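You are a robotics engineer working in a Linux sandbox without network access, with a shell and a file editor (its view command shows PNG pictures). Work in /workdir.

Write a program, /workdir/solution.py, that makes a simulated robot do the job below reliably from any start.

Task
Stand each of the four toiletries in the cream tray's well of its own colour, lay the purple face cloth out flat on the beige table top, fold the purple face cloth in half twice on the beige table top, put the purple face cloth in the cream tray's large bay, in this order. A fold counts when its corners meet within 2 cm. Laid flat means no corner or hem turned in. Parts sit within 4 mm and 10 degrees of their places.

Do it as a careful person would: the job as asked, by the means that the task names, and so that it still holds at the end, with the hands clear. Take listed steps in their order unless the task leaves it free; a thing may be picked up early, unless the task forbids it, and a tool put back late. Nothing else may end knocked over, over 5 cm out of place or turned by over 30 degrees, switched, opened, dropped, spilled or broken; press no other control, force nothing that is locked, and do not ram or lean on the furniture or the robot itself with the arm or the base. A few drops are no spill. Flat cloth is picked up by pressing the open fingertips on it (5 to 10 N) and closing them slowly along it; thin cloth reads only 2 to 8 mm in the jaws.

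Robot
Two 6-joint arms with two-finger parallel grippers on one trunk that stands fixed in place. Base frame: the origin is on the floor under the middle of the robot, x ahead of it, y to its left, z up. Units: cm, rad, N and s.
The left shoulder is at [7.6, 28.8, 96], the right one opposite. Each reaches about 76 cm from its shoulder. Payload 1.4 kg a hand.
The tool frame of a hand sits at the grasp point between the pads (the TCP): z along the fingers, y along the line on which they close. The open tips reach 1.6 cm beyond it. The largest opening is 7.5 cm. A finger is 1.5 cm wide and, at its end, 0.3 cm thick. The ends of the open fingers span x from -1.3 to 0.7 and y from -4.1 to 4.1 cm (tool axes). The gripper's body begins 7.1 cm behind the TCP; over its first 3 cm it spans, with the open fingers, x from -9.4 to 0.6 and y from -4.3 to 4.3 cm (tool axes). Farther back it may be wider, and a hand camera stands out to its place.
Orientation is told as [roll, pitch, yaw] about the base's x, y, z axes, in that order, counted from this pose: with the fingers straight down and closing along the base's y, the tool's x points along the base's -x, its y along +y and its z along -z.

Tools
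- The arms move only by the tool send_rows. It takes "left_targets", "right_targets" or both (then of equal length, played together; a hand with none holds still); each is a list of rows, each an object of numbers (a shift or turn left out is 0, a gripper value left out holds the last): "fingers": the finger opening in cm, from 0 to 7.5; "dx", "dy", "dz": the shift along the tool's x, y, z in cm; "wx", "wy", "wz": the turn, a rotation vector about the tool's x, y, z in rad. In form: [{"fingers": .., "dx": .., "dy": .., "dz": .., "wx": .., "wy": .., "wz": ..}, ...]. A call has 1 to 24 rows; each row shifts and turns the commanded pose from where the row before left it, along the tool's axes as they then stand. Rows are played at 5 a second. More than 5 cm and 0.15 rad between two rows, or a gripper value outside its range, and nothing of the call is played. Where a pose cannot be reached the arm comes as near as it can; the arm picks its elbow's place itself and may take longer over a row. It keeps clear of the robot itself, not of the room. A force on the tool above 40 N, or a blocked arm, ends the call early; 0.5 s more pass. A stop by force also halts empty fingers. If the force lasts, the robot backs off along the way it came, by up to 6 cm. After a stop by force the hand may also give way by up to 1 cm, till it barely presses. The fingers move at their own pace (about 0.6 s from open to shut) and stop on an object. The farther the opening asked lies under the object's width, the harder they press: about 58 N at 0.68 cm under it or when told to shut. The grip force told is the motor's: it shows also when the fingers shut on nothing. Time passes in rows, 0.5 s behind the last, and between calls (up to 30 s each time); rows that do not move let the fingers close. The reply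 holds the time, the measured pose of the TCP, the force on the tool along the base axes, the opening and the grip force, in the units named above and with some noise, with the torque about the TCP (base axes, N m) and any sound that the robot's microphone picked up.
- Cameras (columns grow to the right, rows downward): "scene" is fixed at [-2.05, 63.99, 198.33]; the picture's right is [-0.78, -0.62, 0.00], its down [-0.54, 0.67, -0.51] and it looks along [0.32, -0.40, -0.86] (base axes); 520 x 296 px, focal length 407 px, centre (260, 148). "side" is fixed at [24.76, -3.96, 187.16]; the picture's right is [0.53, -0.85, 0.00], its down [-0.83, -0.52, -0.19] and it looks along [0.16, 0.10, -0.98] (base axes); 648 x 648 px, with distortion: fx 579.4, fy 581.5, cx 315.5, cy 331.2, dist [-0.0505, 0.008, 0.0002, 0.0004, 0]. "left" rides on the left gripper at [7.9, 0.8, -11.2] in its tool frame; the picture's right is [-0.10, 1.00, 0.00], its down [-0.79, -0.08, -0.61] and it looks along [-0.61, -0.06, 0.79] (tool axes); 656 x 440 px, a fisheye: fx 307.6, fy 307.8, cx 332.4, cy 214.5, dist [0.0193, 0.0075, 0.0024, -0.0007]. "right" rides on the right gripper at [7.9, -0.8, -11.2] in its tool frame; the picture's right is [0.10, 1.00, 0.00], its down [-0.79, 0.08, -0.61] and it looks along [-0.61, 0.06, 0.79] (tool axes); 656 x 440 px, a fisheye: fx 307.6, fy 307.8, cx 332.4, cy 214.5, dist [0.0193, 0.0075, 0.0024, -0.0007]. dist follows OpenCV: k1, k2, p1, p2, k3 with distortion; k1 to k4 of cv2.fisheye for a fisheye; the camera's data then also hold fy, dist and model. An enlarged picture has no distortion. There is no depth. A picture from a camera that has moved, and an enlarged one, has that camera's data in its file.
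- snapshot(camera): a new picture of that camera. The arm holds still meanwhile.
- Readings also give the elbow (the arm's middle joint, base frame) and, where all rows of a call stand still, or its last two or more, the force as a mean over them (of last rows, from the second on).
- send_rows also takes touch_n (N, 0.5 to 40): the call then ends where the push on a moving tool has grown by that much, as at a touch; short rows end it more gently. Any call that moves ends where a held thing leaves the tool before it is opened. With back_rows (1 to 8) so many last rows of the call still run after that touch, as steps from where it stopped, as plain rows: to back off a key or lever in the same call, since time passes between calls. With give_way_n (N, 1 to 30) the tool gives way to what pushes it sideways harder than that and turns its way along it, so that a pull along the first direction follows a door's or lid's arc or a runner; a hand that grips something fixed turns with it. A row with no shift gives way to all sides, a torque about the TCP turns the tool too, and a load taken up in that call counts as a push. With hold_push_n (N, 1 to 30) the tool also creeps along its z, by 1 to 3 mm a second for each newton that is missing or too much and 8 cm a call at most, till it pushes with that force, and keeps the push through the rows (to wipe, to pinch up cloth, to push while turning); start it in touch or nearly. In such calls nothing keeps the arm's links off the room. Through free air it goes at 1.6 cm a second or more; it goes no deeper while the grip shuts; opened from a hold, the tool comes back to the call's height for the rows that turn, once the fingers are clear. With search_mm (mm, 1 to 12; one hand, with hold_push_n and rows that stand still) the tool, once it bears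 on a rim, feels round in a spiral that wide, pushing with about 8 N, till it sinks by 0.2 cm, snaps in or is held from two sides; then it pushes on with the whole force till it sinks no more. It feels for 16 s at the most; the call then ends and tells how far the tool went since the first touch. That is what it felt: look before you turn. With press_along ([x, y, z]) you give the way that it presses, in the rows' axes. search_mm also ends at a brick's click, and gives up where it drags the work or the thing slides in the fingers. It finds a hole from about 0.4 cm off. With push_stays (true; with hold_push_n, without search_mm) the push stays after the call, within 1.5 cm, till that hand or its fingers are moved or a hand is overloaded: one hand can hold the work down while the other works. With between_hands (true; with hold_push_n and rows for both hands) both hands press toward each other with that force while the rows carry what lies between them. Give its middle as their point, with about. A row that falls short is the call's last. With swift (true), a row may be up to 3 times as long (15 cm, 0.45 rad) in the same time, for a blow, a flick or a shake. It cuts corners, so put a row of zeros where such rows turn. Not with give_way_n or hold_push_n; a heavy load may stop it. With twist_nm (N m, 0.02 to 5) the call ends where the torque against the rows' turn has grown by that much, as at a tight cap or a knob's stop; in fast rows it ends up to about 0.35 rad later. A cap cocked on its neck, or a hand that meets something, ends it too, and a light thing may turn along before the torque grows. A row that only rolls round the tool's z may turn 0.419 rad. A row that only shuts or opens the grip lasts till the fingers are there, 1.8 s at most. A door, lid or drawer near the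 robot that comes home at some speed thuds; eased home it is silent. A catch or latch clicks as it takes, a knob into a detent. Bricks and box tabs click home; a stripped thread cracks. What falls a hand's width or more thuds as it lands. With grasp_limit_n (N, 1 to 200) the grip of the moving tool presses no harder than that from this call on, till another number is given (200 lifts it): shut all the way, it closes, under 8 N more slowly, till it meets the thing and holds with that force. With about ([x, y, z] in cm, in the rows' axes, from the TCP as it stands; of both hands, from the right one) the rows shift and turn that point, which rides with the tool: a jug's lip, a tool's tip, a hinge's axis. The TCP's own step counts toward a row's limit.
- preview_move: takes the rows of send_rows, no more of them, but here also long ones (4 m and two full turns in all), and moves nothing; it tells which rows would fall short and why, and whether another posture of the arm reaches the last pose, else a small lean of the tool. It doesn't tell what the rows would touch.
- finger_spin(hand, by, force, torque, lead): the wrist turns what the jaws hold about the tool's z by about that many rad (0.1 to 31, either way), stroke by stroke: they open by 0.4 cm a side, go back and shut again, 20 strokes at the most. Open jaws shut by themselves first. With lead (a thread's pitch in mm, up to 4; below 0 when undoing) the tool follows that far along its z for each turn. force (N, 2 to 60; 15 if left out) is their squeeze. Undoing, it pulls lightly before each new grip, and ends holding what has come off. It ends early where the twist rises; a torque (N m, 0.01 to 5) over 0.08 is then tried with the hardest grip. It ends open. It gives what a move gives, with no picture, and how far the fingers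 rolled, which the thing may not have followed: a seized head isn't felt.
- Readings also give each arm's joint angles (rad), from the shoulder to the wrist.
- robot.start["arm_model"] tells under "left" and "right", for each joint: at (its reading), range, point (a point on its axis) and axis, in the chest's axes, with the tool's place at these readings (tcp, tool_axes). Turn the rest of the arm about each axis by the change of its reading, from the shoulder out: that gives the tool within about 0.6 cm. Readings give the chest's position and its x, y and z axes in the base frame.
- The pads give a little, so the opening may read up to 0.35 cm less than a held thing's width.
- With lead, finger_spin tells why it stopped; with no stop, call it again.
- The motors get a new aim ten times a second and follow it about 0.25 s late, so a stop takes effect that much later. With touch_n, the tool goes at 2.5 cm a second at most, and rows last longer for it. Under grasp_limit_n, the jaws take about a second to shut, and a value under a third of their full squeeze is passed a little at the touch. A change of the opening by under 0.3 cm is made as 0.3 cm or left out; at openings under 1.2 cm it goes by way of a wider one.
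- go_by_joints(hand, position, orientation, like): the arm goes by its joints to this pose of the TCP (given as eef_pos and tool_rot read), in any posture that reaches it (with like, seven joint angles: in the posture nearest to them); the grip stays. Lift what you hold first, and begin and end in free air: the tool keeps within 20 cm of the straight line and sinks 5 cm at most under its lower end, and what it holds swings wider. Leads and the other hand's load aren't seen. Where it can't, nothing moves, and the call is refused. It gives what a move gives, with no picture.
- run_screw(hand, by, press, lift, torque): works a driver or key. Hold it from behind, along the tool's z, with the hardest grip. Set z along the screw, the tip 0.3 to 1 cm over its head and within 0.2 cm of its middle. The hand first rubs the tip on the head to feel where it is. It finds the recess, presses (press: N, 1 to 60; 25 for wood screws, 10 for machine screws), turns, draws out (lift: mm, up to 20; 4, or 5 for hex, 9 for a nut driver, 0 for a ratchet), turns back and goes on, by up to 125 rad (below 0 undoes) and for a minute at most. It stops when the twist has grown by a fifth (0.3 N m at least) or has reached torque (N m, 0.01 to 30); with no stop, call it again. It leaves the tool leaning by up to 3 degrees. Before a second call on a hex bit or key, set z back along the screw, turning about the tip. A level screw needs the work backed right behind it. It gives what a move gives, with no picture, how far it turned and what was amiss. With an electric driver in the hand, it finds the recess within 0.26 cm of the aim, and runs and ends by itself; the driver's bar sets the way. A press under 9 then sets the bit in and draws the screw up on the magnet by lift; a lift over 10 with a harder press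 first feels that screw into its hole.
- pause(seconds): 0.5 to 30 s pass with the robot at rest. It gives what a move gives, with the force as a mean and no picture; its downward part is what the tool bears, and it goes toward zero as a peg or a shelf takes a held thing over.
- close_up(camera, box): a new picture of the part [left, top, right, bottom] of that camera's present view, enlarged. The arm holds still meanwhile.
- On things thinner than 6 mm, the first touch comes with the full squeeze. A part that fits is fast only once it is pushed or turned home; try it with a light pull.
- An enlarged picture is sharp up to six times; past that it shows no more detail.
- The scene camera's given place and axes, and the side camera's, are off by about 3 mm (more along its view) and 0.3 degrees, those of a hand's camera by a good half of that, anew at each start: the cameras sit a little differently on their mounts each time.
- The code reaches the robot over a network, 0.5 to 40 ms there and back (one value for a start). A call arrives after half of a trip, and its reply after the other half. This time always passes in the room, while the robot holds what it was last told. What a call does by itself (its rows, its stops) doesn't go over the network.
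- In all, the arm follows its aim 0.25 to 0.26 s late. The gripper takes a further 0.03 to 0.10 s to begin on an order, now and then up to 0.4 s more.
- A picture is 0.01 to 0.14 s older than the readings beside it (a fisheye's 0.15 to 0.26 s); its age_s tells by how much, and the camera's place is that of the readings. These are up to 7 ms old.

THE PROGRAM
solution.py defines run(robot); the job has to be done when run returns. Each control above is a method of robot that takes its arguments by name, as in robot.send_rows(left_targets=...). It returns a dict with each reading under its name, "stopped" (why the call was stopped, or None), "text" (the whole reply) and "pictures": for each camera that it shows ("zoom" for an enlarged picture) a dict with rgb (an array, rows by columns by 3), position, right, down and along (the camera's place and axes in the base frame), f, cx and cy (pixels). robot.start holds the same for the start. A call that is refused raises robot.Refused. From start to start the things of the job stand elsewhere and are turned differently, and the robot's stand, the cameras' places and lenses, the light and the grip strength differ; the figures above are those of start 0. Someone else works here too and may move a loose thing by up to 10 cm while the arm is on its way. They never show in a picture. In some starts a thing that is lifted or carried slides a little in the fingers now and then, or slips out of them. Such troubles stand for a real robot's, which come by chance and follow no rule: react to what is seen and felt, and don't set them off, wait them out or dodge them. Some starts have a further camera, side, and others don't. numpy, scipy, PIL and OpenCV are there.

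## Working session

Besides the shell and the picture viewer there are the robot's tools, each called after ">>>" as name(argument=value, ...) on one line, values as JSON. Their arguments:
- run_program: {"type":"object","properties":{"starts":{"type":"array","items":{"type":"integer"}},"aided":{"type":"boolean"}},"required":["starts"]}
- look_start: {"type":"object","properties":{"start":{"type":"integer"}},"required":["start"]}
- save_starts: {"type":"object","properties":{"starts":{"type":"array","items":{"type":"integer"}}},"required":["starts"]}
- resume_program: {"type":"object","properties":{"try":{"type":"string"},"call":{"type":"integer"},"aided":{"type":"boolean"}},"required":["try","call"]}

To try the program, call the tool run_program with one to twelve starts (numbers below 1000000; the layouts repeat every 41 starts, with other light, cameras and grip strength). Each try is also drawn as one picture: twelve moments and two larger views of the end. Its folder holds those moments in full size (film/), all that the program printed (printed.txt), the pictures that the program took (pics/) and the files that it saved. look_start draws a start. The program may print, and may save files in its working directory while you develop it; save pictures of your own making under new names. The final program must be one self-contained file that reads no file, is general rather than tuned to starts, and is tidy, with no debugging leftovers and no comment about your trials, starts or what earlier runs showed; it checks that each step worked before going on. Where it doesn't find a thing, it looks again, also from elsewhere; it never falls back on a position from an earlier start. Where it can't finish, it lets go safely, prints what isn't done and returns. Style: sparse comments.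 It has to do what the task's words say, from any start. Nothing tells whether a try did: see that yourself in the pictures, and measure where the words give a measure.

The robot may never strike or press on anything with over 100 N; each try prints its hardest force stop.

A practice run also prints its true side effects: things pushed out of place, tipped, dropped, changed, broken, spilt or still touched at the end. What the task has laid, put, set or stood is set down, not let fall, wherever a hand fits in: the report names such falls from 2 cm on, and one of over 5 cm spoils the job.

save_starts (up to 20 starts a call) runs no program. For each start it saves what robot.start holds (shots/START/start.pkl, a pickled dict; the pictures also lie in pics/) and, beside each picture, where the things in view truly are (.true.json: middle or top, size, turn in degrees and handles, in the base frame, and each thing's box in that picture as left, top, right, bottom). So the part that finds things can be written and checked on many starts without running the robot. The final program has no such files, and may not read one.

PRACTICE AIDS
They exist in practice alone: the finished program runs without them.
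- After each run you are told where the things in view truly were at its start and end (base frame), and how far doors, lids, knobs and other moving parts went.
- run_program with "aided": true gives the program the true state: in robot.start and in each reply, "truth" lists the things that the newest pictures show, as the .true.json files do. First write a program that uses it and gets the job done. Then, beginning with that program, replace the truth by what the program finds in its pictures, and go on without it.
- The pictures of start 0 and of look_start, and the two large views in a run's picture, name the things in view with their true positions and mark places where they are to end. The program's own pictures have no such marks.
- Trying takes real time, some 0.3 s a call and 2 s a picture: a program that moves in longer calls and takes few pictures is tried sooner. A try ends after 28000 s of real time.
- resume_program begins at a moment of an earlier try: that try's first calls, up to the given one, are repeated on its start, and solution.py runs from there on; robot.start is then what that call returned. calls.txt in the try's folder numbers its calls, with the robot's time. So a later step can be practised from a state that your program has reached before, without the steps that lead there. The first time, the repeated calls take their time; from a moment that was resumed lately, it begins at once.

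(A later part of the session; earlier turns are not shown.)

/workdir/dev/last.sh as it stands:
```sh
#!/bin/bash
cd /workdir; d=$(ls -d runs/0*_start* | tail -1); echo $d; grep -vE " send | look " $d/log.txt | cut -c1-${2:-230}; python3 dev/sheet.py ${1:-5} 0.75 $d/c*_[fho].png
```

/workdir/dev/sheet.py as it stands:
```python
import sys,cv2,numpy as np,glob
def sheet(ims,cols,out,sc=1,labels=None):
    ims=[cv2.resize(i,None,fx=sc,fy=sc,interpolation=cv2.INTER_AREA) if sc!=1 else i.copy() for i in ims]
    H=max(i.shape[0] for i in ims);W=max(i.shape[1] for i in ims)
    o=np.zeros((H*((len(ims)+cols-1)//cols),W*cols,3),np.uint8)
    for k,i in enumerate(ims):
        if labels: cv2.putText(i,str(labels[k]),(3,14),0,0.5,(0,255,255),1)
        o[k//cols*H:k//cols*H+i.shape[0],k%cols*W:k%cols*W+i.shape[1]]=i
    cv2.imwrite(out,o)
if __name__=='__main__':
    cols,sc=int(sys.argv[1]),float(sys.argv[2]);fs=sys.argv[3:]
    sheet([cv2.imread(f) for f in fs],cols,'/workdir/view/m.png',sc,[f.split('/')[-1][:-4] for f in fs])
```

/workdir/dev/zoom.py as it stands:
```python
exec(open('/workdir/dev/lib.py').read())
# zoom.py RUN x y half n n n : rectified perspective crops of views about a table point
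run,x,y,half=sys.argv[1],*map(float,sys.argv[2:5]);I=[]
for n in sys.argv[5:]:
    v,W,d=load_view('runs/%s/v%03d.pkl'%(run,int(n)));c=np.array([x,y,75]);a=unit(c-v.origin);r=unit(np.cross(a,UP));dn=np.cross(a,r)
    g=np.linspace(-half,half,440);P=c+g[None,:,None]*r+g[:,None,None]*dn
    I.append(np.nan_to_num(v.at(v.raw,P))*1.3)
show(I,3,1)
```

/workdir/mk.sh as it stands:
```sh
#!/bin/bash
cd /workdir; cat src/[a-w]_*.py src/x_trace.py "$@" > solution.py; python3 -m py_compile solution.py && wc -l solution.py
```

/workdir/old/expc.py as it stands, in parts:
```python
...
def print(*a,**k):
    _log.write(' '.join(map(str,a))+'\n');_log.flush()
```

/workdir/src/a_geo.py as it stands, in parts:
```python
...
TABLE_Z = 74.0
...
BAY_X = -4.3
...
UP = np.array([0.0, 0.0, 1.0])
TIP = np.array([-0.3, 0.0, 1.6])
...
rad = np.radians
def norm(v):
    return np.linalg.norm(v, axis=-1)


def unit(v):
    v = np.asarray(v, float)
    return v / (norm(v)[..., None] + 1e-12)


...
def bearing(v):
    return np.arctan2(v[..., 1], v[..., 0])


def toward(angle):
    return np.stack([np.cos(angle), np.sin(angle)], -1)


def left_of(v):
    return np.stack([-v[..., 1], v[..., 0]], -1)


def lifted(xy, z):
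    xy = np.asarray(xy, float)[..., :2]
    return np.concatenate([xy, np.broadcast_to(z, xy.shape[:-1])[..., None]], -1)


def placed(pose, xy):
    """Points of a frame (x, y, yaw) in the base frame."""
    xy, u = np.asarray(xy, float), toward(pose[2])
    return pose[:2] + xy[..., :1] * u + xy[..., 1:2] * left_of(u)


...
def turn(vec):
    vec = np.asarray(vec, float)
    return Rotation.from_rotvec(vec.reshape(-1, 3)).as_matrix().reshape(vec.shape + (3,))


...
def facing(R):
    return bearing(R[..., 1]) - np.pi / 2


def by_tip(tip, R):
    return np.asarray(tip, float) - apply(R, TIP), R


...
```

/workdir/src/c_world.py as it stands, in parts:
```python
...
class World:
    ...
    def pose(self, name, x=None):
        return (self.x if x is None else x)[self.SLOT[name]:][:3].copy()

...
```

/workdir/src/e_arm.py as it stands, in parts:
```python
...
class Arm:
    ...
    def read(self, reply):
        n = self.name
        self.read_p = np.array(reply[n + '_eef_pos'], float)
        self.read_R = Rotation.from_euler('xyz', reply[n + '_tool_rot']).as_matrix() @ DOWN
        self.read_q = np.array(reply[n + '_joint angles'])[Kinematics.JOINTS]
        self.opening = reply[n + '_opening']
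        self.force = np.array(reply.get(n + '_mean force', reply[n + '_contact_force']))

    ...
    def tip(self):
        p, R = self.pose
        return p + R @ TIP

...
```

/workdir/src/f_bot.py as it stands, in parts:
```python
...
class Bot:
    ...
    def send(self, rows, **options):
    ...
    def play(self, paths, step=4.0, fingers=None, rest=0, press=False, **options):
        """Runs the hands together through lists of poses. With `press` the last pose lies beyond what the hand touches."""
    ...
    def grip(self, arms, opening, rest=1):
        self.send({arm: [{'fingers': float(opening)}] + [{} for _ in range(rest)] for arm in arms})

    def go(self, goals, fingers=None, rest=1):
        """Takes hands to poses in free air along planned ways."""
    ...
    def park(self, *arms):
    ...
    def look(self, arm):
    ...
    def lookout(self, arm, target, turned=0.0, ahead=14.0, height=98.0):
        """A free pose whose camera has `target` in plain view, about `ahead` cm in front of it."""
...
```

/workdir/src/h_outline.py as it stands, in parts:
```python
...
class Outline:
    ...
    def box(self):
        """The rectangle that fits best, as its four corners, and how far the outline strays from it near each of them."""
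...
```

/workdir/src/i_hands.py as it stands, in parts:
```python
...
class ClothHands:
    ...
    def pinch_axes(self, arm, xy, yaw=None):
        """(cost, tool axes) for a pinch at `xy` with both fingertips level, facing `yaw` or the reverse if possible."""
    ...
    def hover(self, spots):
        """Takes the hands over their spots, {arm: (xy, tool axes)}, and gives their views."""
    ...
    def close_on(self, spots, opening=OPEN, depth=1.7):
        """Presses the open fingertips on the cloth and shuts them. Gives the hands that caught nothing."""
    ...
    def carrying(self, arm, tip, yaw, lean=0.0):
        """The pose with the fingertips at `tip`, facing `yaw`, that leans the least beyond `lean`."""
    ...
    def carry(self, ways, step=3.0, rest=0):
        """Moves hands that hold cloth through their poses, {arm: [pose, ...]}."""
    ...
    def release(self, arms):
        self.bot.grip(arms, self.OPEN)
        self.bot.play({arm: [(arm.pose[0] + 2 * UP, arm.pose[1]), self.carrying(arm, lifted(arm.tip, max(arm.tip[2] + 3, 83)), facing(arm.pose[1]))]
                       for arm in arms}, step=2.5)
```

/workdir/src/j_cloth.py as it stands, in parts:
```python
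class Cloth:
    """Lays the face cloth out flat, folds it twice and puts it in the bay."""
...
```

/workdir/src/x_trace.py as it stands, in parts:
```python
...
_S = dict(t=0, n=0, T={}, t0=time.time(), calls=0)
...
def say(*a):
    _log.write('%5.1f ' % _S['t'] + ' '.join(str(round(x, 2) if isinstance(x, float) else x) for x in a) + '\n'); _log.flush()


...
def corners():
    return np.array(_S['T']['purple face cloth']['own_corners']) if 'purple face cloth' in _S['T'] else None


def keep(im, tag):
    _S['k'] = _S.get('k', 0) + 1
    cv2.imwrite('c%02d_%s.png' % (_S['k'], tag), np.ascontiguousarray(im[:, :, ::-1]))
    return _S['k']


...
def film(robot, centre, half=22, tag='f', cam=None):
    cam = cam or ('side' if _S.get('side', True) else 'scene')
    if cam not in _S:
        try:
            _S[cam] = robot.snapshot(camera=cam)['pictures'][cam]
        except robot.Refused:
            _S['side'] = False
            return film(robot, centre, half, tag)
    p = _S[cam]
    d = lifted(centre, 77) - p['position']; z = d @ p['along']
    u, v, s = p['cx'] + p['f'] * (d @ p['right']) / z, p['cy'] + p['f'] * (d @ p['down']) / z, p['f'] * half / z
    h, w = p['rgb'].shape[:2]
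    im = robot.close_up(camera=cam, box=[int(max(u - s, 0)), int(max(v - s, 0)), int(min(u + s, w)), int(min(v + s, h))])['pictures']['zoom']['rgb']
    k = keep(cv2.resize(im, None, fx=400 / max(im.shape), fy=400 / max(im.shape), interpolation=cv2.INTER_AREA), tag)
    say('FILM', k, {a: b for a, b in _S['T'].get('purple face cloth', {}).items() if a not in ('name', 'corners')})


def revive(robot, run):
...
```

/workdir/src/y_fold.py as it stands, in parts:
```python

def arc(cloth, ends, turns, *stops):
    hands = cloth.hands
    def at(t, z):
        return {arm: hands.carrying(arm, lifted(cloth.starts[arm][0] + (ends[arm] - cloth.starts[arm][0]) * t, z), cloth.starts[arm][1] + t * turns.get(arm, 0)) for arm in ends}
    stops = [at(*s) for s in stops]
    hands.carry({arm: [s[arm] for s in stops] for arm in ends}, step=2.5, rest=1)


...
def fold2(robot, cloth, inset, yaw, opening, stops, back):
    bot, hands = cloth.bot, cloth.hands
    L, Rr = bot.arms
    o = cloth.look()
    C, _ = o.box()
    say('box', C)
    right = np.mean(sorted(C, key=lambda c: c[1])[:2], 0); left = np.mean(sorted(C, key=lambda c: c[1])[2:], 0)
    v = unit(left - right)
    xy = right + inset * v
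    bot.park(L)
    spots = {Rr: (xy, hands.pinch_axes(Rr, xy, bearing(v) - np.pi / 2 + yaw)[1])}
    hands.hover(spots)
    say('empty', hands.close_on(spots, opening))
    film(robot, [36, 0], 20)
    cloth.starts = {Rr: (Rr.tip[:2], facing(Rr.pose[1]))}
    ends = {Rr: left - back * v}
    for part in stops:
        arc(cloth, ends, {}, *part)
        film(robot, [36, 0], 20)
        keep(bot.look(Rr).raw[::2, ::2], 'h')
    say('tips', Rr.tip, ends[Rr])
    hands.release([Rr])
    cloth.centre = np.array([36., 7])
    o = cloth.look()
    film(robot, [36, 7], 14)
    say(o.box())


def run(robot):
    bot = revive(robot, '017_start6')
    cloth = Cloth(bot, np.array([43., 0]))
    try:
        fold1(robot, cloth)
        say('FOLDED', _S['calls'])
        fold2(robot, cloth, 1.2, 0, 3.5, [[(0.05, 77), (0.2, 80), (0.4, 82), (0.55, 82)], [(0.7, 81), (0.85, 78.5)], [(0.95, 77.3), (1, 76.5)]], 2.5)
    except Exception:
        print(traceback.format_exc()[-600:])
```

View /workdir/view/m.png

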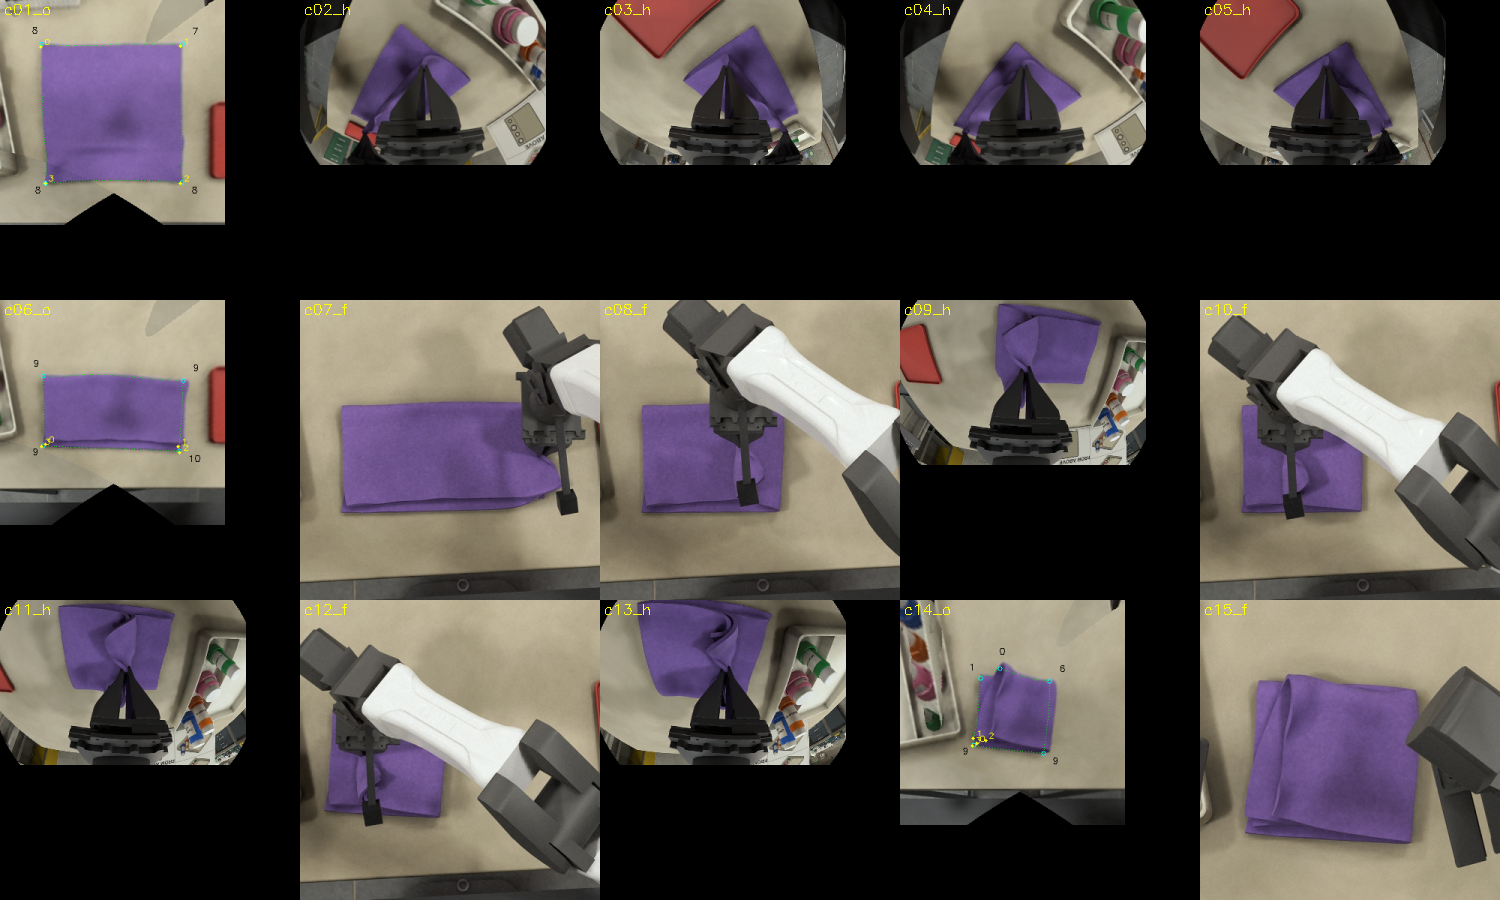

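```bash
cd /workdir; python3 dev/zoom.py 019_start6 35 9 12 14 15 16
```

```text
(no output)
```

View /workdir/view/m.png

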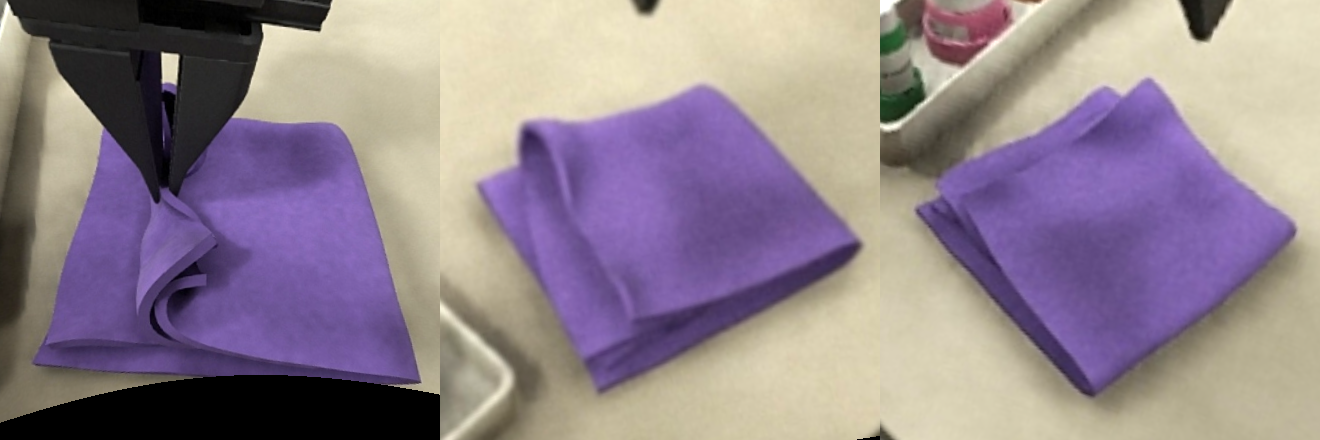

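```bash
cd /workdir; python3 -c "import mujoco" 2>&1 | tail -1; python3 - <<'E'
s=open('src/y_fold.py').read()
s=s[:s.index('def run(robot)')]
s=s.replace("        film(robot, [36, 0], 20)\n        keep(bot.look(Rr).raw[::2, ::2], 'h')\n","        say(corners().tolist())\n")
s=s.replace("    film(robot, [36, 0], 20)\n    cloth.starts","    say(corners().tolist()); shot(bot, Rr, xy)\n    cloth.starts")
s=s.replace("    say('tips', Rr.tip, ends[Rr])\n","    say('tips', Rr.tip, ends[Rr]); shot(bot, Rr, Rr.tip[:2] - [0, 4])\n")
s=s.replace("    film(robot, [36, 7], 14)\n    say(o.box())\n","    say(o.box()[0].tolist()); shot(bot, L, o.centre, o.views[0])\n    return o\n")
s+='''
def shot(bot, arm, xy, v=None, half=12):
    v = v or bot.look(arm)
    c = lifted(xy, 75.5); a = unit(c - v.origin); r = unit(np.cross(a, UP)); dn = np.cross(a, r); g = np.linspace(-half, half, 400)
    keep(np.clip(np.nan_to_num(v.at(v.raw, c + g[None, :, None] * r + g[:, None, None] * dn)) * 1.3, 0, 255).astype(np.uint8), 'f')


def stow(robot, cloth, o, inset, opening):
    bot, hands, W = cloth.bot, cloth.hands, cloth.world
    L = bot.left
    C, _ = o.box()
    r = sorted(sorted(C, key=lambda c: c[1])[:2], key=lambda c: c[0])
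    v = left_of(unit(r[1] - r[0]))
    xy = (r[0] + r[1]) / 2 + inset * v
    bot.park(bot.right)
    spots = {L: (xy, hands.pinch_axes(L, xy, bearing(v) - np.pi / 2)[1])}
    hands.hover(spots)
    say('empty', hands.close_on(spots, opening))
    say(corners().tolist()); shot(bot, L, xy + 4 * v)
    kit = W.pose('kit'); middle = placed(kit, [BAY_X, 0])
    body = -left_of(toward(kit[2])); yaw1 = bearing(body) - np.pi / 2
    end = middle - (7.4 - 1.0) * body
    start, yaw0 = L.tip[:2], facing(L.pose[1])
    hands.carry({L: [hands.carrying(L, lifted(start + s * v, z), yaw0) for s, z in ((1, 78), (4, 84), (7, 91), (7, 100))]}, step=2.5, rest=1)
    say(corners().tolist()); film(robot, L.tip[:2], 20, cam='scene')
    a, b = L.tip[:2], end + 11 * body
    hands.carry({L: [hands.carrying(L, lifted(a + (b - a) * t, 101), yaw0 + t * (yaw1 - yaw0)) for t in np.linspace(0.2, 1, 5)]}, step=3, rest=2)
    say(corners().tolist())
    hands.carry({L: [hands.carrying(L, lifted(end + s * body, z), yaw1) for s, z in ((11, 90), (8, 85), (3.5, 80), (1, 77.3), (0, 76.2))]}, step=2, rest=1)
    say(corners().tolist()); shot(bot, L, middle)
    bot.grip([L], opening + 1)
    hands.release([L])
    bot.go({L: bot.lookout(L, middle, ahead=16)}, fingers=7.5, rest=2)
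    shot(bot, L, middle, half=16)
    say(_S['T']['purple face cloth'])


def run(robot):
    bot = revive(robot, '017_start6')
    cloth = Cloth(bot, np.array([38., 0]))
    try:
        o = fold2(robot, cloth, 2.4, 0, 3.5, [[(0.05, 77), (0.2, 81), (0.4, 84), (0.55, 84)], [(0.7, 82), (0.85, 79), (0.95, 77.3), (1, 76.5)]], 4.5)
        say('FOLDED', _S['calls'])
        stow(robot, cloth, o, 1.8, 5.0)
    except Exception:
        print(traceback.format_exc()[-600:])
'''
open('src/y_fold.py','w').write(s)
E
./mk.sh src/y_fold.py; sed -n '190,196p' runs/019_start6/calls.txt; head -3 runs/019_start6/calls.txt;  wc -l runs/019_start6/calls.txt
```

```text
1743 solution.py
190 293.2 s snapshot
191 293.5 s snapshot
192 299.6 s send_rows
193 301.0 s send_rows
194 303.6 s send_rows
195 303.6 s snapshot
196 304.0 s snapshot
1 1.5 s send_rows
2 4.5 s send_rows
3 4.5 s snapshot
219 runs/019_start6/calls.txt
```

>>> resume_program(try="019_start6", call=194, aided=true)

```text
start 6: the program ran to its end; ended at 354 s after 29 calls; force stops 0; side effects: kit cloth is still touched; picture: runs/020_start6/film.png
truly, at the start (base frame, cm): cream shower kit tray middle [43.0, 37.5, 75.7], turned -79.0 degrees; shower gel bottle middle [40.8, -32.5, 79.8], turned -90.0 degrees; shampoo bottle middle [40.9, -24.5, 79.3], turned -90.0 degrees; hand cream jar middle [32.9, -24.4, 76.9], turned -90.0 degrees; deodorant stick middle [32.8, -32.4, 78.1], turned -90.0 degrees; purple face cloth middle [61.6, -26.5, 75.9], its own corners [[61.2, -25.7, 74.2], [68.8, -16.4, 74.3], [60.4, -35.8, 74.3], [46.8, -27.6, 74.4]], 36% lying open; beige table top top [59.5, 18.0, 74.0], turned -90.0 degrees; cream tray's large bay top [42.2, 41.7, 74.4], turned -79.0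 degrees; glass cleaner trigger middle [39.4, -58.6, 108.2], turned to -0.0 degrees (shut 0.0, open 20.0); glass cleaner spray middle [42.8, -59.0, 99.0], turned -6.0 degrees; descaler trigger middle [40.1, -69.2, 108.2], turned to -0.0 degrees (shut 0.0, open 20.0); descaler spray middle [43.4, -68.5, 99.0], turned 13.0 degrees; sanitiser trigger middle [52.4, -57.8, 108.2], turned to -0.0 degrees (shut 0.0, open 20.0); sanitiser spray middle [55.8, -58.1, 99.0], turned -5.0 degrees; red toiletry tray middle [36.9, -28.5, 74.6], turned -90.0 degrees; degreaser trigger middle [53.0, -67.6, 108.2], turned to -0.0 degrees (shut 0.0, open 20.0)
truly, at the end (base frame, cm): cream shower kit tray middle [43.0, 37.5, 75.7], turned -79.0 degrees; shower gel bottle middle [56.1, 29.8, 79.8], turned 5.0 degrees; shampoo bottle middle [48.6, 28.3, 79.3], turned -50.0 degrees; hand cream jar middle [41.1, 27.0, 76.9], turned -107.0 degrees; deodorant stick middle [33.7, 25.4, 78.1], turned 8.0 degrees; purple face cloth middle [34.7, 21.4, 84.0], its own corners [[27.9, 15.8, 74.3], [30.4, 26.0, 78.0], [32.2, 26.0, 98.4], [27.9, 25.2, 74.5]], 20% lying open; beige table top top [59.5, 18.0, 74.0], turned -90.0 degrees; cream tray's large bay top [42.2, 41.7, 74.4], turned -79.0 degrees; glass cleaner trigger middle [39.4, -58.6, 108.2], turned to -0.0 degrees (shut 0.0, open 20.0); glass cleaner spray middle [42.8, -59.0, 99.0], turned -6.0 degrees; descaler spray middle [43.4, -68.5, 99.0], turned 13.0 degrees; red toiletry tray middle [36.9, -28.5, 74.6], turned -90.0 degrees; sanitiser trigger middle [52.4, -57.8, 108.2], turned to -0.0 degrees (shut 0.0, open 20.0); sanitiser spray middle [55.8, -58.1, 99.0], turned -5.0 degrees; leaflet middle [74.4, 28.7, 87.3], turned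 -87.0 degrees; degreaser trigger middle [53.0, -67.6, 108.2], turned to -0.0 degrees (shut 0.0, open 20.0)
truly, parts that move: glass cleaner trigger turns from 0 (shut) to 20 (open) degrees: -0 at the start, -0 to -0 on the way, -0 at the end; descaler trigger turns from 0 (shut) to 20 (open) degrees: -0 at the start, -0 to -0 on the way, -0 at the end; sanitiser trigger turns from 0 (shut) to 20 (open) degrees: -0 at the start, -0 to -0 on the way, -0 at the end; degreaser trigger turns from 0 (shut) to 20 (open) degrees: -0 at the start, -0 to -0 on the way, -0 at the end
^^^^^^^^^^^^^^^^^^^^^^^^^^
  File "solution.py", line 1724, in stow
    hands.carry({L: [hands.carrying(L, lifted(a + (b - a) * t, 101), yaw0 + t * (yaw1 - yaw0)) for t in np.linspace(0.2, 1, 5)]}, step=3, rest=2)
    ~~~~~~~~~~~^^^^^^^^^^^^^^^^^^^^^^^^^^^^^^^^^^^^^^^^^^^^^^^^^^^^^^^^^^^^^^^^^^^^^^^^^^^^^^^^^^^^^^^^^^^^^^^^^^^^^^^^^^^^^^^^^^^^^^^^^^^^^^^^^^
  File "solution.py", line 1396, in carry
    raise Trouble(f'stopped with the cloth: {self.bot.stopped}')
<run_path>.Trouble: stopped with the cloth: row 20 (row 20: joint 6 at its end (1 is at the shoulder); short by 0.4 cm and 0.07 rad)
```

```bash
cd /workdir; sed -i 's/c\*_\[fho\]/c*_[fh]/' dev/last.sh; dev/last.sh 4
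```

```text
runs/020_start6
305.0 OUTLINE 1 seen 1.0 area 0.53 open 0.52 [[28.9, 14.2, 75.4], [28.4, -14.1, 76.0], [27.2, -14.4, 74.6], [28.4, 15.1, 74.5]]
305.0 box [[ 28.48  14.48]
 [ 27.58 -14.35]
 [ 42.75 -15.21]
 [ 44.03  14.67]]
320.7  PINCH [('r', 0.86, [0.0, 0.2, 74.4], [1.0, -0.0, 13.0], -2, 0)]
320.7 empty []
320.7 [[29.2, 13.4, 75.4], [29.9, -15.1, 77.0], [27.6, -15.3, 74.5], [28.5, 14.5, 74.5]]
323.8 [[29.2, 13.4, 75.4], [31.6, -4.5, 84.9], [34.2, -11.9, 74.3], [28.5, 14.5, 74.5]]
326.0 [[29.0, 13.6, 75.3], [31.0, 6.5, 78.5], [35.1, -6.3, 74.3], [28.3, 14.7, 74.5]]
326.0 tips [36.12  9.82 76.33] [36.09 10.08]
331.9 OUTLINE 4 seen 1.0 area 0.32 open 0.32 [[29.0, 13.6, 75.1], [29.9, 14.4, 76.1], [35.3, -6.7, 74.3], [28.3, 14.7, 74.5]]
331.9 [[28.114042282104492, 14.183642387390137], [27.473344802856445, -6.636898040771484], [42.71649932861328, -2.6761555671691895], [44.227813720703125, 13.724486351013184]]
331.9 FOLDED 18
345.1  PINCH [('l', 0.29, [-0.4, 0.3, 74.7], [1.0, 1.0, 10.0], 15, 0)]
345.1 empty []
345.1 [[28.8, 13.3, 75.1], [29.6, 13.7, 75.6], [36.1, -5.1, 75.7], [28.1, 14.4, 74.5]]
349.1 [[27.1, 11.7, 75.0], [37.5, 14.6, 78.4], [35.1, 2.4, 97.7], [26.3, 12.1, 74.5]]
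349.1 FILM 7 {'centre': [33.3, 5.5, 83.6], 'top_z': 100.2, 'own_corners': [[27.1, 11.7, 75.0], [35.4, 14.7, 78.5], [35.1, 2.4, 97.6], [26.4, 12.1, 74.6]], 'lies_open': 0.14}
```

View /workdir/view/m.png

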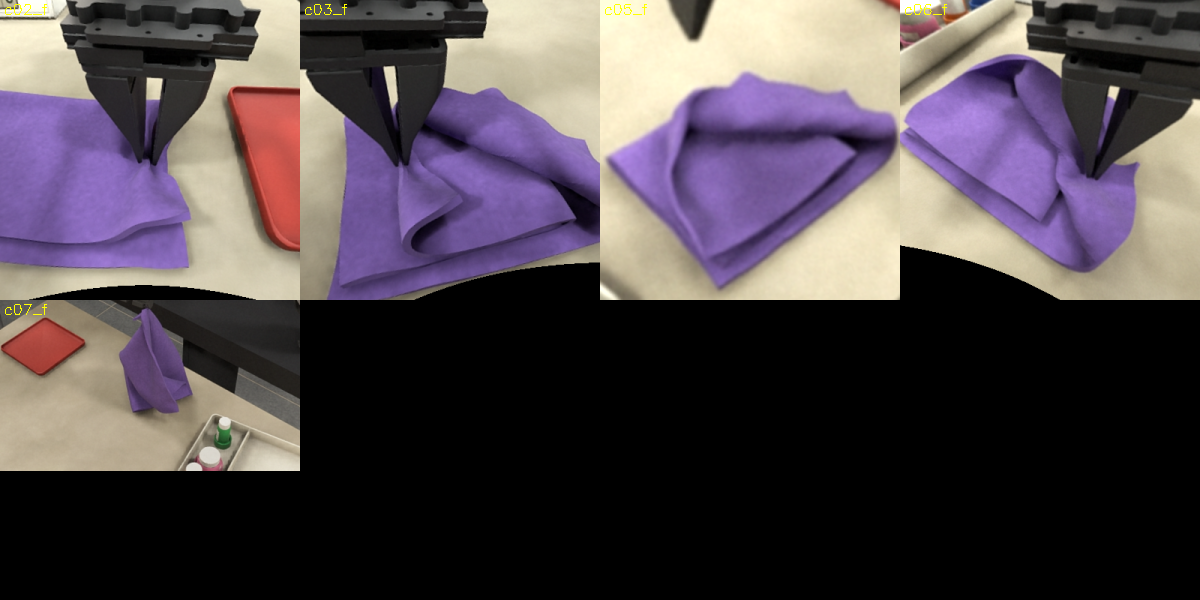

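```bash
cd /workdir
python3 - <<'E'
s=open('src/y_fold.py').read()
s=s.replace("def arc(",'''def scoop(cloth, arm, edge, inward, pin, opening, extra, roll=0):
    bot, hands = cloth.bot, cloth.hands
    xy = edge + (pin - opening / 2) * inward
    R = hands.pinch_axes(arm, xy, bearing(inward) - np.pi / 2)[1]
    R = turn(lifted(left_of(inward), 0) * -rad(roll)) @ R
    hands.hover({arm: (xy, R)})
    bot.play({arm: [by_tip(lifted(xy, 77.5), R)]}, step=2.5, fingers=opening, rest=1)
    y = 0.022 * 1.5 * (norm(xy - arm.kin.base) - 20) * unit(xy - arm.kin.base)
    bot.play({arm: [by_tip(lifted(xy, 75.4), R), by_tip(lifted(xy, 74.4), R), by_tip(lifted(xy - y, TABLE_Z - 1.5), R)]}, step=1.5, rest=1, press=True)
    say('pressed', arm.tip - lifted(xy, 0), arm.force, corners().tolist())
    n = int(round(opening / 0.9)); d = arm.aim[1].T @ lifted(inward, 0) * (opening / 2 + extra) / n
    rows = [dict(dx=d[0], dy=d[1], dz=d[2]) for k in range(n)] + [{}, {}]
    for k in range(n):
        w = opening * (1 - (k + 1) / n)
        if w > 1.2 or k == n - 1: rows[k + 1]['fingers'] = max(w, 0)
    bot.send({arm: rows}); arm.aim = (arm.aim[0] + arm.aim[1] @ d * n, arm.aim[1])
    say('scooped', arm.opening, arm.tip - lifted(xy, 0), arm.force, corners().tolist()); shot(bot, arm, xy)


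def arc(''',1)
a=s.index("    xy = right + inset * v"); b=s.index("    cloth.starts = {Rr")
s=s[:a]+"    bot.park(L)\n    scoop(cloth, Rr, right, v, inset, opening, yaw)\n"+s[b:]
a=s.index("    xy = (r[0] + r[1]) / 2 + inset * v"); b=s.index("    kit = W.pose('kit')")
s=s[:a]+"    bot.park(bot.right)\n    scoop(cloth, L, (r[0] + r[1]) / 2, v, inset, opening, 0.0)\n"+s[b:]
s=s.replace("body = -left_of(toward(kit[2])); yaw1 = bearing(body) - np.pi / 2","body = left_of(toward(kit[2])); yaw1 = bearing(body) - np.pi / 2")
s=s.replace("cloth, 2.4, 0, 3.5,","cloth, 2.6, 0.3, 3.8,").replace("(1, 76.5)]], 4.5)","(1, 76.5)]], 3.0)").replace("o, 1.8, 5.0)","o, 3.5, 5.0)")
s=s.replace("(7, 100)","(7, 97)").replace("* t, 101)","* t, 97)")
open('src/y_fold.py','w').write(s)
E
./mk.sh src/y_fold.py
```

```text
1754 solution.py
```

>>> resume_program(try="019_start6", call=194, aided=true)

```text
start 6: the program ran to its end; ended at 370 s after 37 calls; force stops 0; side effects: none; picture: runs/021_start6/film.png
truly, at the start (base frame, cm): cream shower kit tray middle [43.0, 37.5, 75.7], turned -79.0 degrees; shower gel bottle middle [40.8, -32.5, 79.8], turned -90.0 degrees; shampoo bottle middle [40.9, -24.5, 79.3], turned -90.0 degrees; hand cream jar middle [32.9, -24.4, 76.9], turned -90.0 degrees; deodorant stick middle [32.8, -32.4, 78.1], turned -90.0 degrees; purple face cloth middle [61.6, -26.5, 75.9], its own corners [[61.2, -25.7, 74.2], [68.8, -16.4, 74.3], [60.4, -35.8, 74.3], [46.8, -27.6, 74.4]], 36% lying open; beige table top top [59.5, 18.0, 74.0], turned -90.0 degrees; cream tray's large bay top [42.2, 41.7, 74.4], turned -79.0 degrees; glass cleaner trigger middle [39.4, -58.6, 108.2], turned to -0.0 degrees (shut 0.0, open 20.0); glass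 cleaner spray middle [42.8, -59.0, 99.0], turned -6.0 degrees; descaler trigger middle [40.1, -69.2, 108.2], turned to -0.0 degrees (shut 0.0, open 20.0); descaler spray middle [43.4, -68.5, 99.0], turned 13.0 degrees; sanitiser trigger middle [52.4, -57.8, 108.2], turned to -0.0 degrees (shut 0.0, open 20.0); sanitiser spray middle [55.8, -58.1, 99.0], turned -5.0 degrees; red toiletry tray middle [36.9, -28.5, 74.6], turned -90.0 degrees; degreaser trigger middle [53.0, -67.6, 108.2], turned to -0.0 degrees (shut 0.0, open 20.0)
truly, at the end (base frame, cm): cream shower kit tray middle [43.0, 37.5, 75.7], turned -79.0 degrees; shower gel bottle middle [56.1, 29.8, 79.8], turned 5.0 degrees; shampoo bottle middle [48.6, 28.3, 79.3], turned -50.0 degrees; hand cream jar middle [41.1, 27.0, 76.9], turned -107.0 degrees; deodorant stick middle [33.7, 25.4, 78.1], turned 8.0 degrees; purple face cloth middle [43.1, 39.3, 76.7], its own corners [[43.2, 33.7, 74.7], [51.2, 34.2, 74.8], [45.6, 46.1, 75.5], [44.3, 45.5, 74.7]], 23% lying open; beige table top top [59.5, 18.0, 74.0], turned -90.0 degrees; cream tray's large bay top [42.2, 41.7, 74.4], turned -79.0 degrees; glass cleaner trigger middle [39.4, -58.6, 108.2], turned to -0.0 degrees (shut 0.0, open 20.0); glass cleaner spray middle [42.8, -59.0, 99.0], turned -6.0 degrees; descaler spray middle [43.4, -68.5, 99.0], turned 13.0 degrees; red toiletry tray middle [36.9, -28.5, 74.6], turned -90.0 degrees; sanitiser trigger middle [52.4, -57.8, 108.2], turned to -0.0 degrees (shut 0.0, open 20.0); sanitiser spray middle [55.8, -58.1, 99.0], turned -5.0 degrees; leaflet middle [74.4, 28.7, 87.3], turned -87.0 degrees; degreaser trigger middle [53.0, -67.6, 108.2], turned to -0.0 degrees (shut 0.0, open 20.0)
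truly, parts that move: glass cleaner trigger turns from 0 (shut) to 20 (open) degrees: -0 at the start, -0 to -0 on the way, -0 at the end; descaler trigger turns from 0 (shut) to 20 (open) degrees: -0 at the start, -0 to -0 on the way, -0 at the end; sanitiser trigger turns from 0 (shut) to 20 (open) degrees: -0 at the start, -0 to -0 on the way, -0 at the end; degreaser trigger turns from 0 (shut) to 20 (open) degrees: -0 at the start, -0 to -0 on the way, -0 at the end
```

```bash
cd /workdir; dev/last.sh 4
```

```text
runs/021_start6
305.0 OUTLINE 1 seen 1.0 area 0.53 open 0.52 [[28.9, 14.2, 75.4], [28.4, -14.1, 76.0], [27.2, -14.4, 74.6], [28.4, 15.1, 74.5]]
305.0 box [[ 28.52  14.48]
 [ 27.61 -14.37]
 [ 42.75 -15.21]
 [ 44.04  14.72]]
314.8 pressed [ 0.09  0.14 74.28] [ 2.3 -0.6 12.5] [[28.9, 14.2, 75.4], [28.4, -14.1, 75.8], [27.2, -14.4, 74.6], [28.4, 15.1, 74.5]]
317.4 scooped 0.44 [ 0.11  2.27 74.4 ] [-0.74 -2.12 13.  ] [[28.9, 14.2, 75.4], [29.9, -14.2, 76.3], [28.9, -12.7, 74.7], [28.4, 15.1, 74.5]]
320.6 [[28.9, 14.2, 75.4], [31.1, -2.6, 84.3], [28.9, -0.6, 83.3], [28.4, 15.1, 74.5]]
322.8 [[28.4, 15.4, 75.4], [32.1, 9.8, 80.0], [29.5, 10.2, 78.1], [27.8, 16.3, 74.5]]
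322.8 tips [36.02 11.48 76.58] [36.17 11.6 ]
329.3 OUTLINE 4 seen 1.0 area 0.29 open 0.28 [[28.3, 15.4, 75.3], [29.6, 15.7, 75.6], [29.2, 11.8, 76.6], [27.8, 16.3, 74.5]]
329.3 [[43.634342193603516, 16.47855567932129], [27.78462028503418, 15.765628814697266], [28.313274383544922, -0.24542899429798126], [44.47329330444336, 1.0664170980453491]]
329.3 FOLDED 18
340.5 pressed [-0.01  0.06 74.86] [ 3.3 -1.9 12.7] [[28.3, 15.4, 75.3], [29.6, 15.6, 75.5], [29.2, 11.8, 76.5], [27.7, 16.3, 74.5]]
347.4 scooped 0.68 [-0.06  1.38 74.94] [ 0.67 -0.83 11.03] [[28.3, 14.7, 75.2], [29.6, 14.9, 75.5], [29.2, 11.0, 76.5], [27.7, 15.5, 74.5]]
351.2 [[40.3, 11.1, 74.3], [43.3, 14.5, 81.2], [32.1, 11.5, 86.6], [29.7, 8.7, 77.8]]
351.2 FILM 7 {'centre': [37.3, 9.7, 88.0], 'top_z': 98.6, 'own_corners': [[40.3, 11.1, 74.3], [42.9, 13.8, 81.0], [32.1, 11.5, 86.6], [29.7, 9.4, 77.8]], 'lies_open': 0.13}
355.3 [[43.4, 34.2, 75.2], [48.0, 34.7, 80.9], [47.8, 44.3, 86.3], [44.2, 45.5, 77.1]]
358.9 [[43.2, 33.7, 74.7], [51.3, 34.4, 75.2], [45.3, 45.3, 76.4], [44.3, 45.5, 74.8]]
369.7 {'name': 'purple face cloth', 'centre': [43.1, 39.3, 76.7], 'corners': [[51.2, 34.2, 74.8], [48.4, 43.9, 75.3], [35.3, 48.3, 74.7], [36.4, 36.0, 76.6]], 'top_z': 81.2, 'own_corners': [[43.2, 33.7, 74.7], [51.2, 34.2, 74.8], 
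```

View /workdir/view/m.png

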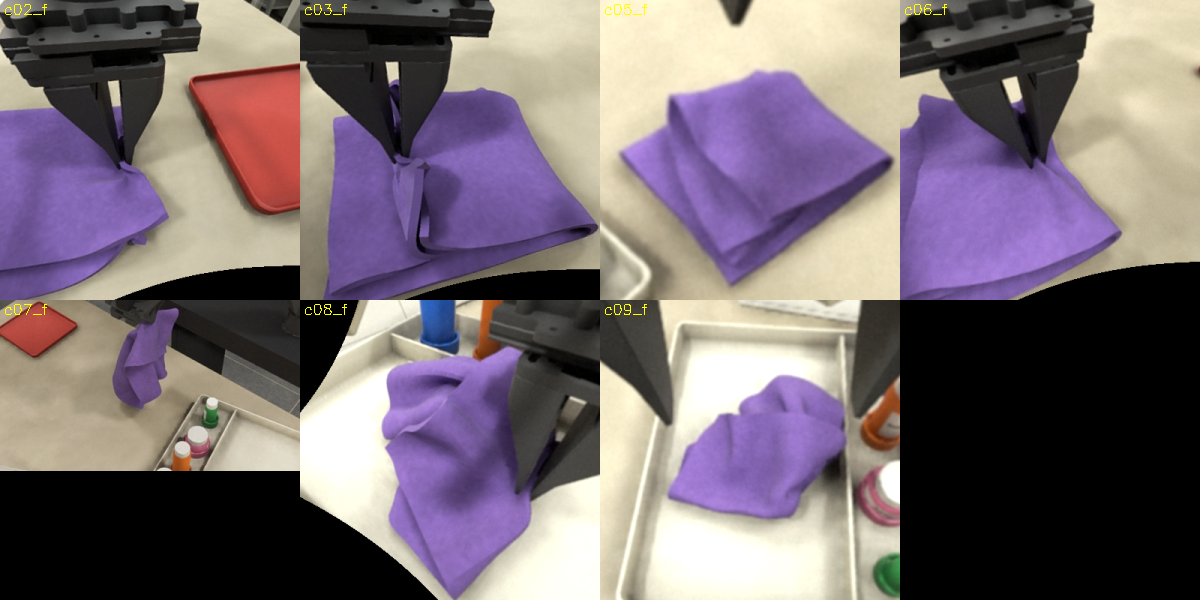

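```bash
cd /workdir; tail -8 runs/019_start6/calls.txt; python3 - <<'E'
s=open('src/y_fold.py').read()
a=s.index("def scoop("); b=s.index("def arc(")
s=s[:a]+'''def scoop(cloth, arm, edge, inward, pin, opening, extra, roll=0, roll2=None, parts=1, depth=1.5):
    bot, hands = cloth.bot, cloth.hands
    xy = edge + (pin - opening / 2) * inward
    R0 = hands.pinch_axes(arm, xy, bearing(inward) - np.pi / 2)[1]
    rolled = lambda r: turn(lifted(left_of(inward), 0) * -rad(r)) @ R0
    R = rolled(roll); up = opening / 2 * math.sin(rad(roll))
    hands.hover({arm: (xy, R)})
    bot.play({arm: [by_tip(lifted(xy, 78.5), R)]}, step=2.5, fingers=opening, rest=1)
    y = 0.022 * depth * (norm(xy - arm.kin.base) - 20) * unit(xy - arm.kin.base)
    bot.play({arm: [by_tip(lifted(xy, 75.4 + up), R), by_tip(lifted(xy, 74.4 + up), R), by_tip(lifted(xy - y, TABLE_Z + up - depth), R)]}, step=1.5, rest=1, press=True)
    def tips(): 
        p, R = arm.pose; return [((p + R @ (TIP + [0, s * arm.opening / 2, 0]) - lifted(edge, 74)) @ np.c_[lifted(inward, 0), UP]).round(2).tolist() for s in (-1, 1)]
    say('pressed', tips(), arm.force, corners().tolist()); shot(bot, arm, xy, half=9)
    for k in range(1, parts + 1):
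        t = k / parts; w = opening * (1 - t); r = roll + t * ((roll2 or roll) - roll)
        bot.play({arm: [by_tip(lifted(xy - y + inward * t * (opening / 2 + extra), TABLE_Z + max(w, 1) / 2 * math.sin(rad(r)) - depth), rolled(r))]}, step=2.5, fingers=w, rest=1 + (k == parts), press=True)
        say('scooped', arm.opening, tips(), arm.force, corners().tolist()); shot(bot, arm, xy, half=9)


'''+s[b:]
s=s.replace("scoop(cloth, L, (r[0] + r[1]) / 2, v, inset, opening, 0.0)","scoop(cloth, L, (r[0] + r[1]) / 2, v, inset, opening, -0.5, 11, 18, 3)")
s=s.replace("    say(corners().tolist()); film(robot, L.tip[:2], 20, cam='scene')","    say(corners().tolist()); film(robot, L.tip[:2], 14, cam='scene')")
s=s.replace("lifted(centre, 77)","lifted(centre, 85)")
s=s[:s.index("def run(robot)")]+'''def run(robot):
    bot = revive(robot, '017_start6')
    cloth = Cloth(bot, np.array([36., 7]))
    try:
        stow(robot, cloth, cloth.look(), 5.0, 7.3)
    except Exception:
        print(traceback.format_exc()[-600:])
'''
open('src/y_fold.py','w').write(s)
E
./mk.sh src/y_fold.py
```

```text
212 321.5 s close_up
213 321.6 s snapshot
214 323.2 s send_rows
215 324.4 s send_rows
216 328.2 s send_rows
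217 328.3 s snapshot
218 328.7 s snapshot
219 329.2 s close_up
1752 solution.py
```

>>> resume_program(try="019_start6", call=216, aided=true)

```text
start 6: the program ran to its end; ended at 357 s after 22 calls; force stops 0; side effects: kit cloth is still touched; picture: runs/022_start6/film.png
truly, at the start (base frame, cm): cream shower kit tray middle [43.0, 37.5, 75.7], turned -79.0 degrees; shower gel bottle middle [40.8, -32.5, 79.8], turned -90.0 degrees; shampoo bottle middle [40.9, -24.5, 79.3], turned -90.0 degrees; hand cream jar middle [32.9, -24.4, 76.9], turned -90.0 degrees; deodorant stick middle [32.8, -32.4, 78.1], turned -90.0 degrees; purple face cloth middle [61.6, -26.5, 75.9], its own corners [[61.2, -25.7, 74.2], [68.8, -16.4, 74.3], [60.4, -35.8, 74.3], [46.8, -27.6, 74.4]], 36% lying open; beige table top top [59.5, 18.0, 74.0], turned -90.0 degrees; cream tray's large bay top [42.2, 41.7, 74.4], turned -79.0 degrees; glass cleaner trigger middle [39.4, -58.6, 108.2], turned to -0.0 degrees (shut 0.0, open 20.0); glass cleaner spray middle [42.8, -59.0, 99.0], turned -6.0 degrees; descaler trigger middle [40.1, -69.2, 108.2], turned to -0.0 degrees (shut 0.0, open 20.0); descaler spray middle [43.4, -68.5, 99.0], turned 13.0 degrees; sanitiser trigger middle [52.4, -57.8, 108.2], turned to -0.0 degrees (shut 0.0, open 20.0); sanitiser spray middle [55.8, -58.1, 99.0], turned -5.0 degrees; red toiletry tray middle [36.9, -28.5, 74.6], turned -90.0 degrees; degreaser trigger middle [53.0, -67.6, 108.2], turned to -0.0 degrees (shut 0.0, open 20.0)
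truly, at the end (base frame, cm): cream shower kit tray middle [43.0, 37.5, 75.7], turned -79.0 degrees; shower gel bottle middle [56.1, 29.8, 79.8], turned 5.0 degrees; shampoo bottle middle [48.6, 28.3, 79.3], turned -50.0 degrees; hand cream jar middle [41.1, 27.0, 76.9], turned -107.0 degrees; deodorant stick middle [33.7, 25.4, 78.1], turned 8.0 degrees; purple face cloth middle [40.0, 41.4, 76.4], its own corners [[44.6, 49.5, 74.9], [46.5, 48.2, 75.0], [43.7, 49.0, 76.9], [43.5, 48.2, 74.7]], 20% lying open; beige table top top [59.5, 18.0, 74.0], turned -90.0 degrees; cream tray's large bay top [42.2, 41.7, 74.4], turned -79.0 degrees; glass cleaner trigger middle [39.4, -58.6, 108.2], turned to -0.0 degrees (shut 0.0, open 20.0); glass cleaner spray middle [42.8, -59.0, 99.0], turned -6.0 degrees; descaler spray middle [43.4, -68.5, 99.0], turned 13.0 degrees; red toiletry tray middle [36.9, -28.5, 74.6], turned -90.0 degrees; leaflet middle [74.4, 28.7, 87.3], turned -87.0 degrees; sanitiser trigger middle [52.4, -57.8, 108.2], turned to -0.0 degrees (shut 0.0, open 20.0); sanitiser spray middle [55.8, -58.1, 99.0], turned -5.0 degrees; degreaser trigger middle [53.0, -67.6, 108.2], turned to -0.0 degrees (shut 0.0, open 20.0)
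truly, parts that move: glass cleaner trigger turns from 0 (shut) to 20 (open) degrees: -0 at the start, -0 to -0 on the way, -0 at the end; descaler trigger turns from 0 (shut) to 20 (open) degrees: -0 at the start, -0 to -0 on the way, -0 at the end; sanitiser trigger turns from 0 (shut) to 20 (open) degrees: -0 at the start, -0 to -0 on the way, -0 at the end; degreaser trigger turns from 0 (shut) to 20 (open) degrees: -0 at the start, -0 to -0 on the way, -0 at the end
ion.py", line 1750, in run
    stow(robot, cloth, cloth.look(), 5.0, 7.3)
    ~~~~^^^^^^^^^^^^^^^^^^^^^^^^^^^^^^^^^^^^^^
  File "solution.py", line 1739, in stow
    bot.grip([L], opening + 1)
    ~~~~~~~~^^^^^^^^^^^^^^^^^^
  File "solution.py", line 906, in grip
    self.send({arm: [{'fingers': float(opening)}] + [{} for _ in range(rest)] for arm in arms})
    ~~~~~~~~~^^^^^^^^^^^^^^^^^^^^^^^^^^^^^^^^^^^^^^^^^^^^^^^^^^^^^^^^^^^^^^^^^^^^^^^^^^^^^^^^^^
  File "solution.py", line 868, in send
    raise Trouble(f'refused: {refusal}')
<run_path>.Trouble: refused: 8.3 is not a number from 0 to 7.5
```

```bash
cd /workdir; dev/last.sh 4
```

```text
runs/022_start6
329.7 OUTLINE 1 seen 1.0 area 0.28 open 0.27 [[29.2, 16.5, 75.0], [30.3, 17.2, 75.2], [29.9, 14.5, 76.7], [28.8, 17.4, 74.5]]
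341.0 pressed [[-2.43, -0.01], [4.94, 1.34]] [ 4.9 -5.4  6.2] [[29.2, 16.5, 75.0], [30.3, 17.2, 75.2], [29.9, 14.6, 76.7], [28.8, 17.4, 74.5]]
342.4 scooped 4.89 [[-0.25, 0.04], [4.53, 1.07]] [ 1.3 -2.   6.3] [[29.1, 15.9, 75.0], [30.2, 16.6, 75.2], [29.7, 14.0, 76.7], [28.7, 16.8, 74.5]]
343.8 scooped 2.26 [[2.26, 0.38], [4.44, 0.96]] [ 1.1 -1.7  8.2] [[29.0, 15.8, 75.0], [30.1, 16.6, 75.2], [29.7, 14.0, 76.7], [28.6, 16.7, 74.5]]
345.3 scooped 1.12 [[3.68, 0.84], [4.75, 1.17]] [-1.36 -1.1   9.87] [[28.5, 16.0, 75.0], [29.5, 16.8, 75.2], [29.2, 14.2, 76.7], [27.9, 16.8, 74.5]]
349.0 [[29.0, 12.5, 85.8], [30.0, 15.7, 86.1], [29.3, 15.8, 89.2], [29.7, 11.7, 83.9]]
349.0 FILM 6 {'centre': [35.5, 13.2, 93.2], 'top_z': 100.1, 'own_corners': [[28.9, 12.6, 85.9], [30.0, 15.7, 86.2], [29.3, 15.8, 89.3], [29.7, 11.7, 84.0]], 'lies_open': 0.1}
353.1 [[45.5, 49.9, 86.4], [48.8, 49.0, 86.7], [48.5, 49.7, 89.8], [44.2, 48.0, 84.1]]
356.7 [[44.6, 49.5, 74.9], [46.5, 48.2, 75.0], [43.7, 49.0, 76.9], [43.5, 48.2, 74.7]]
```

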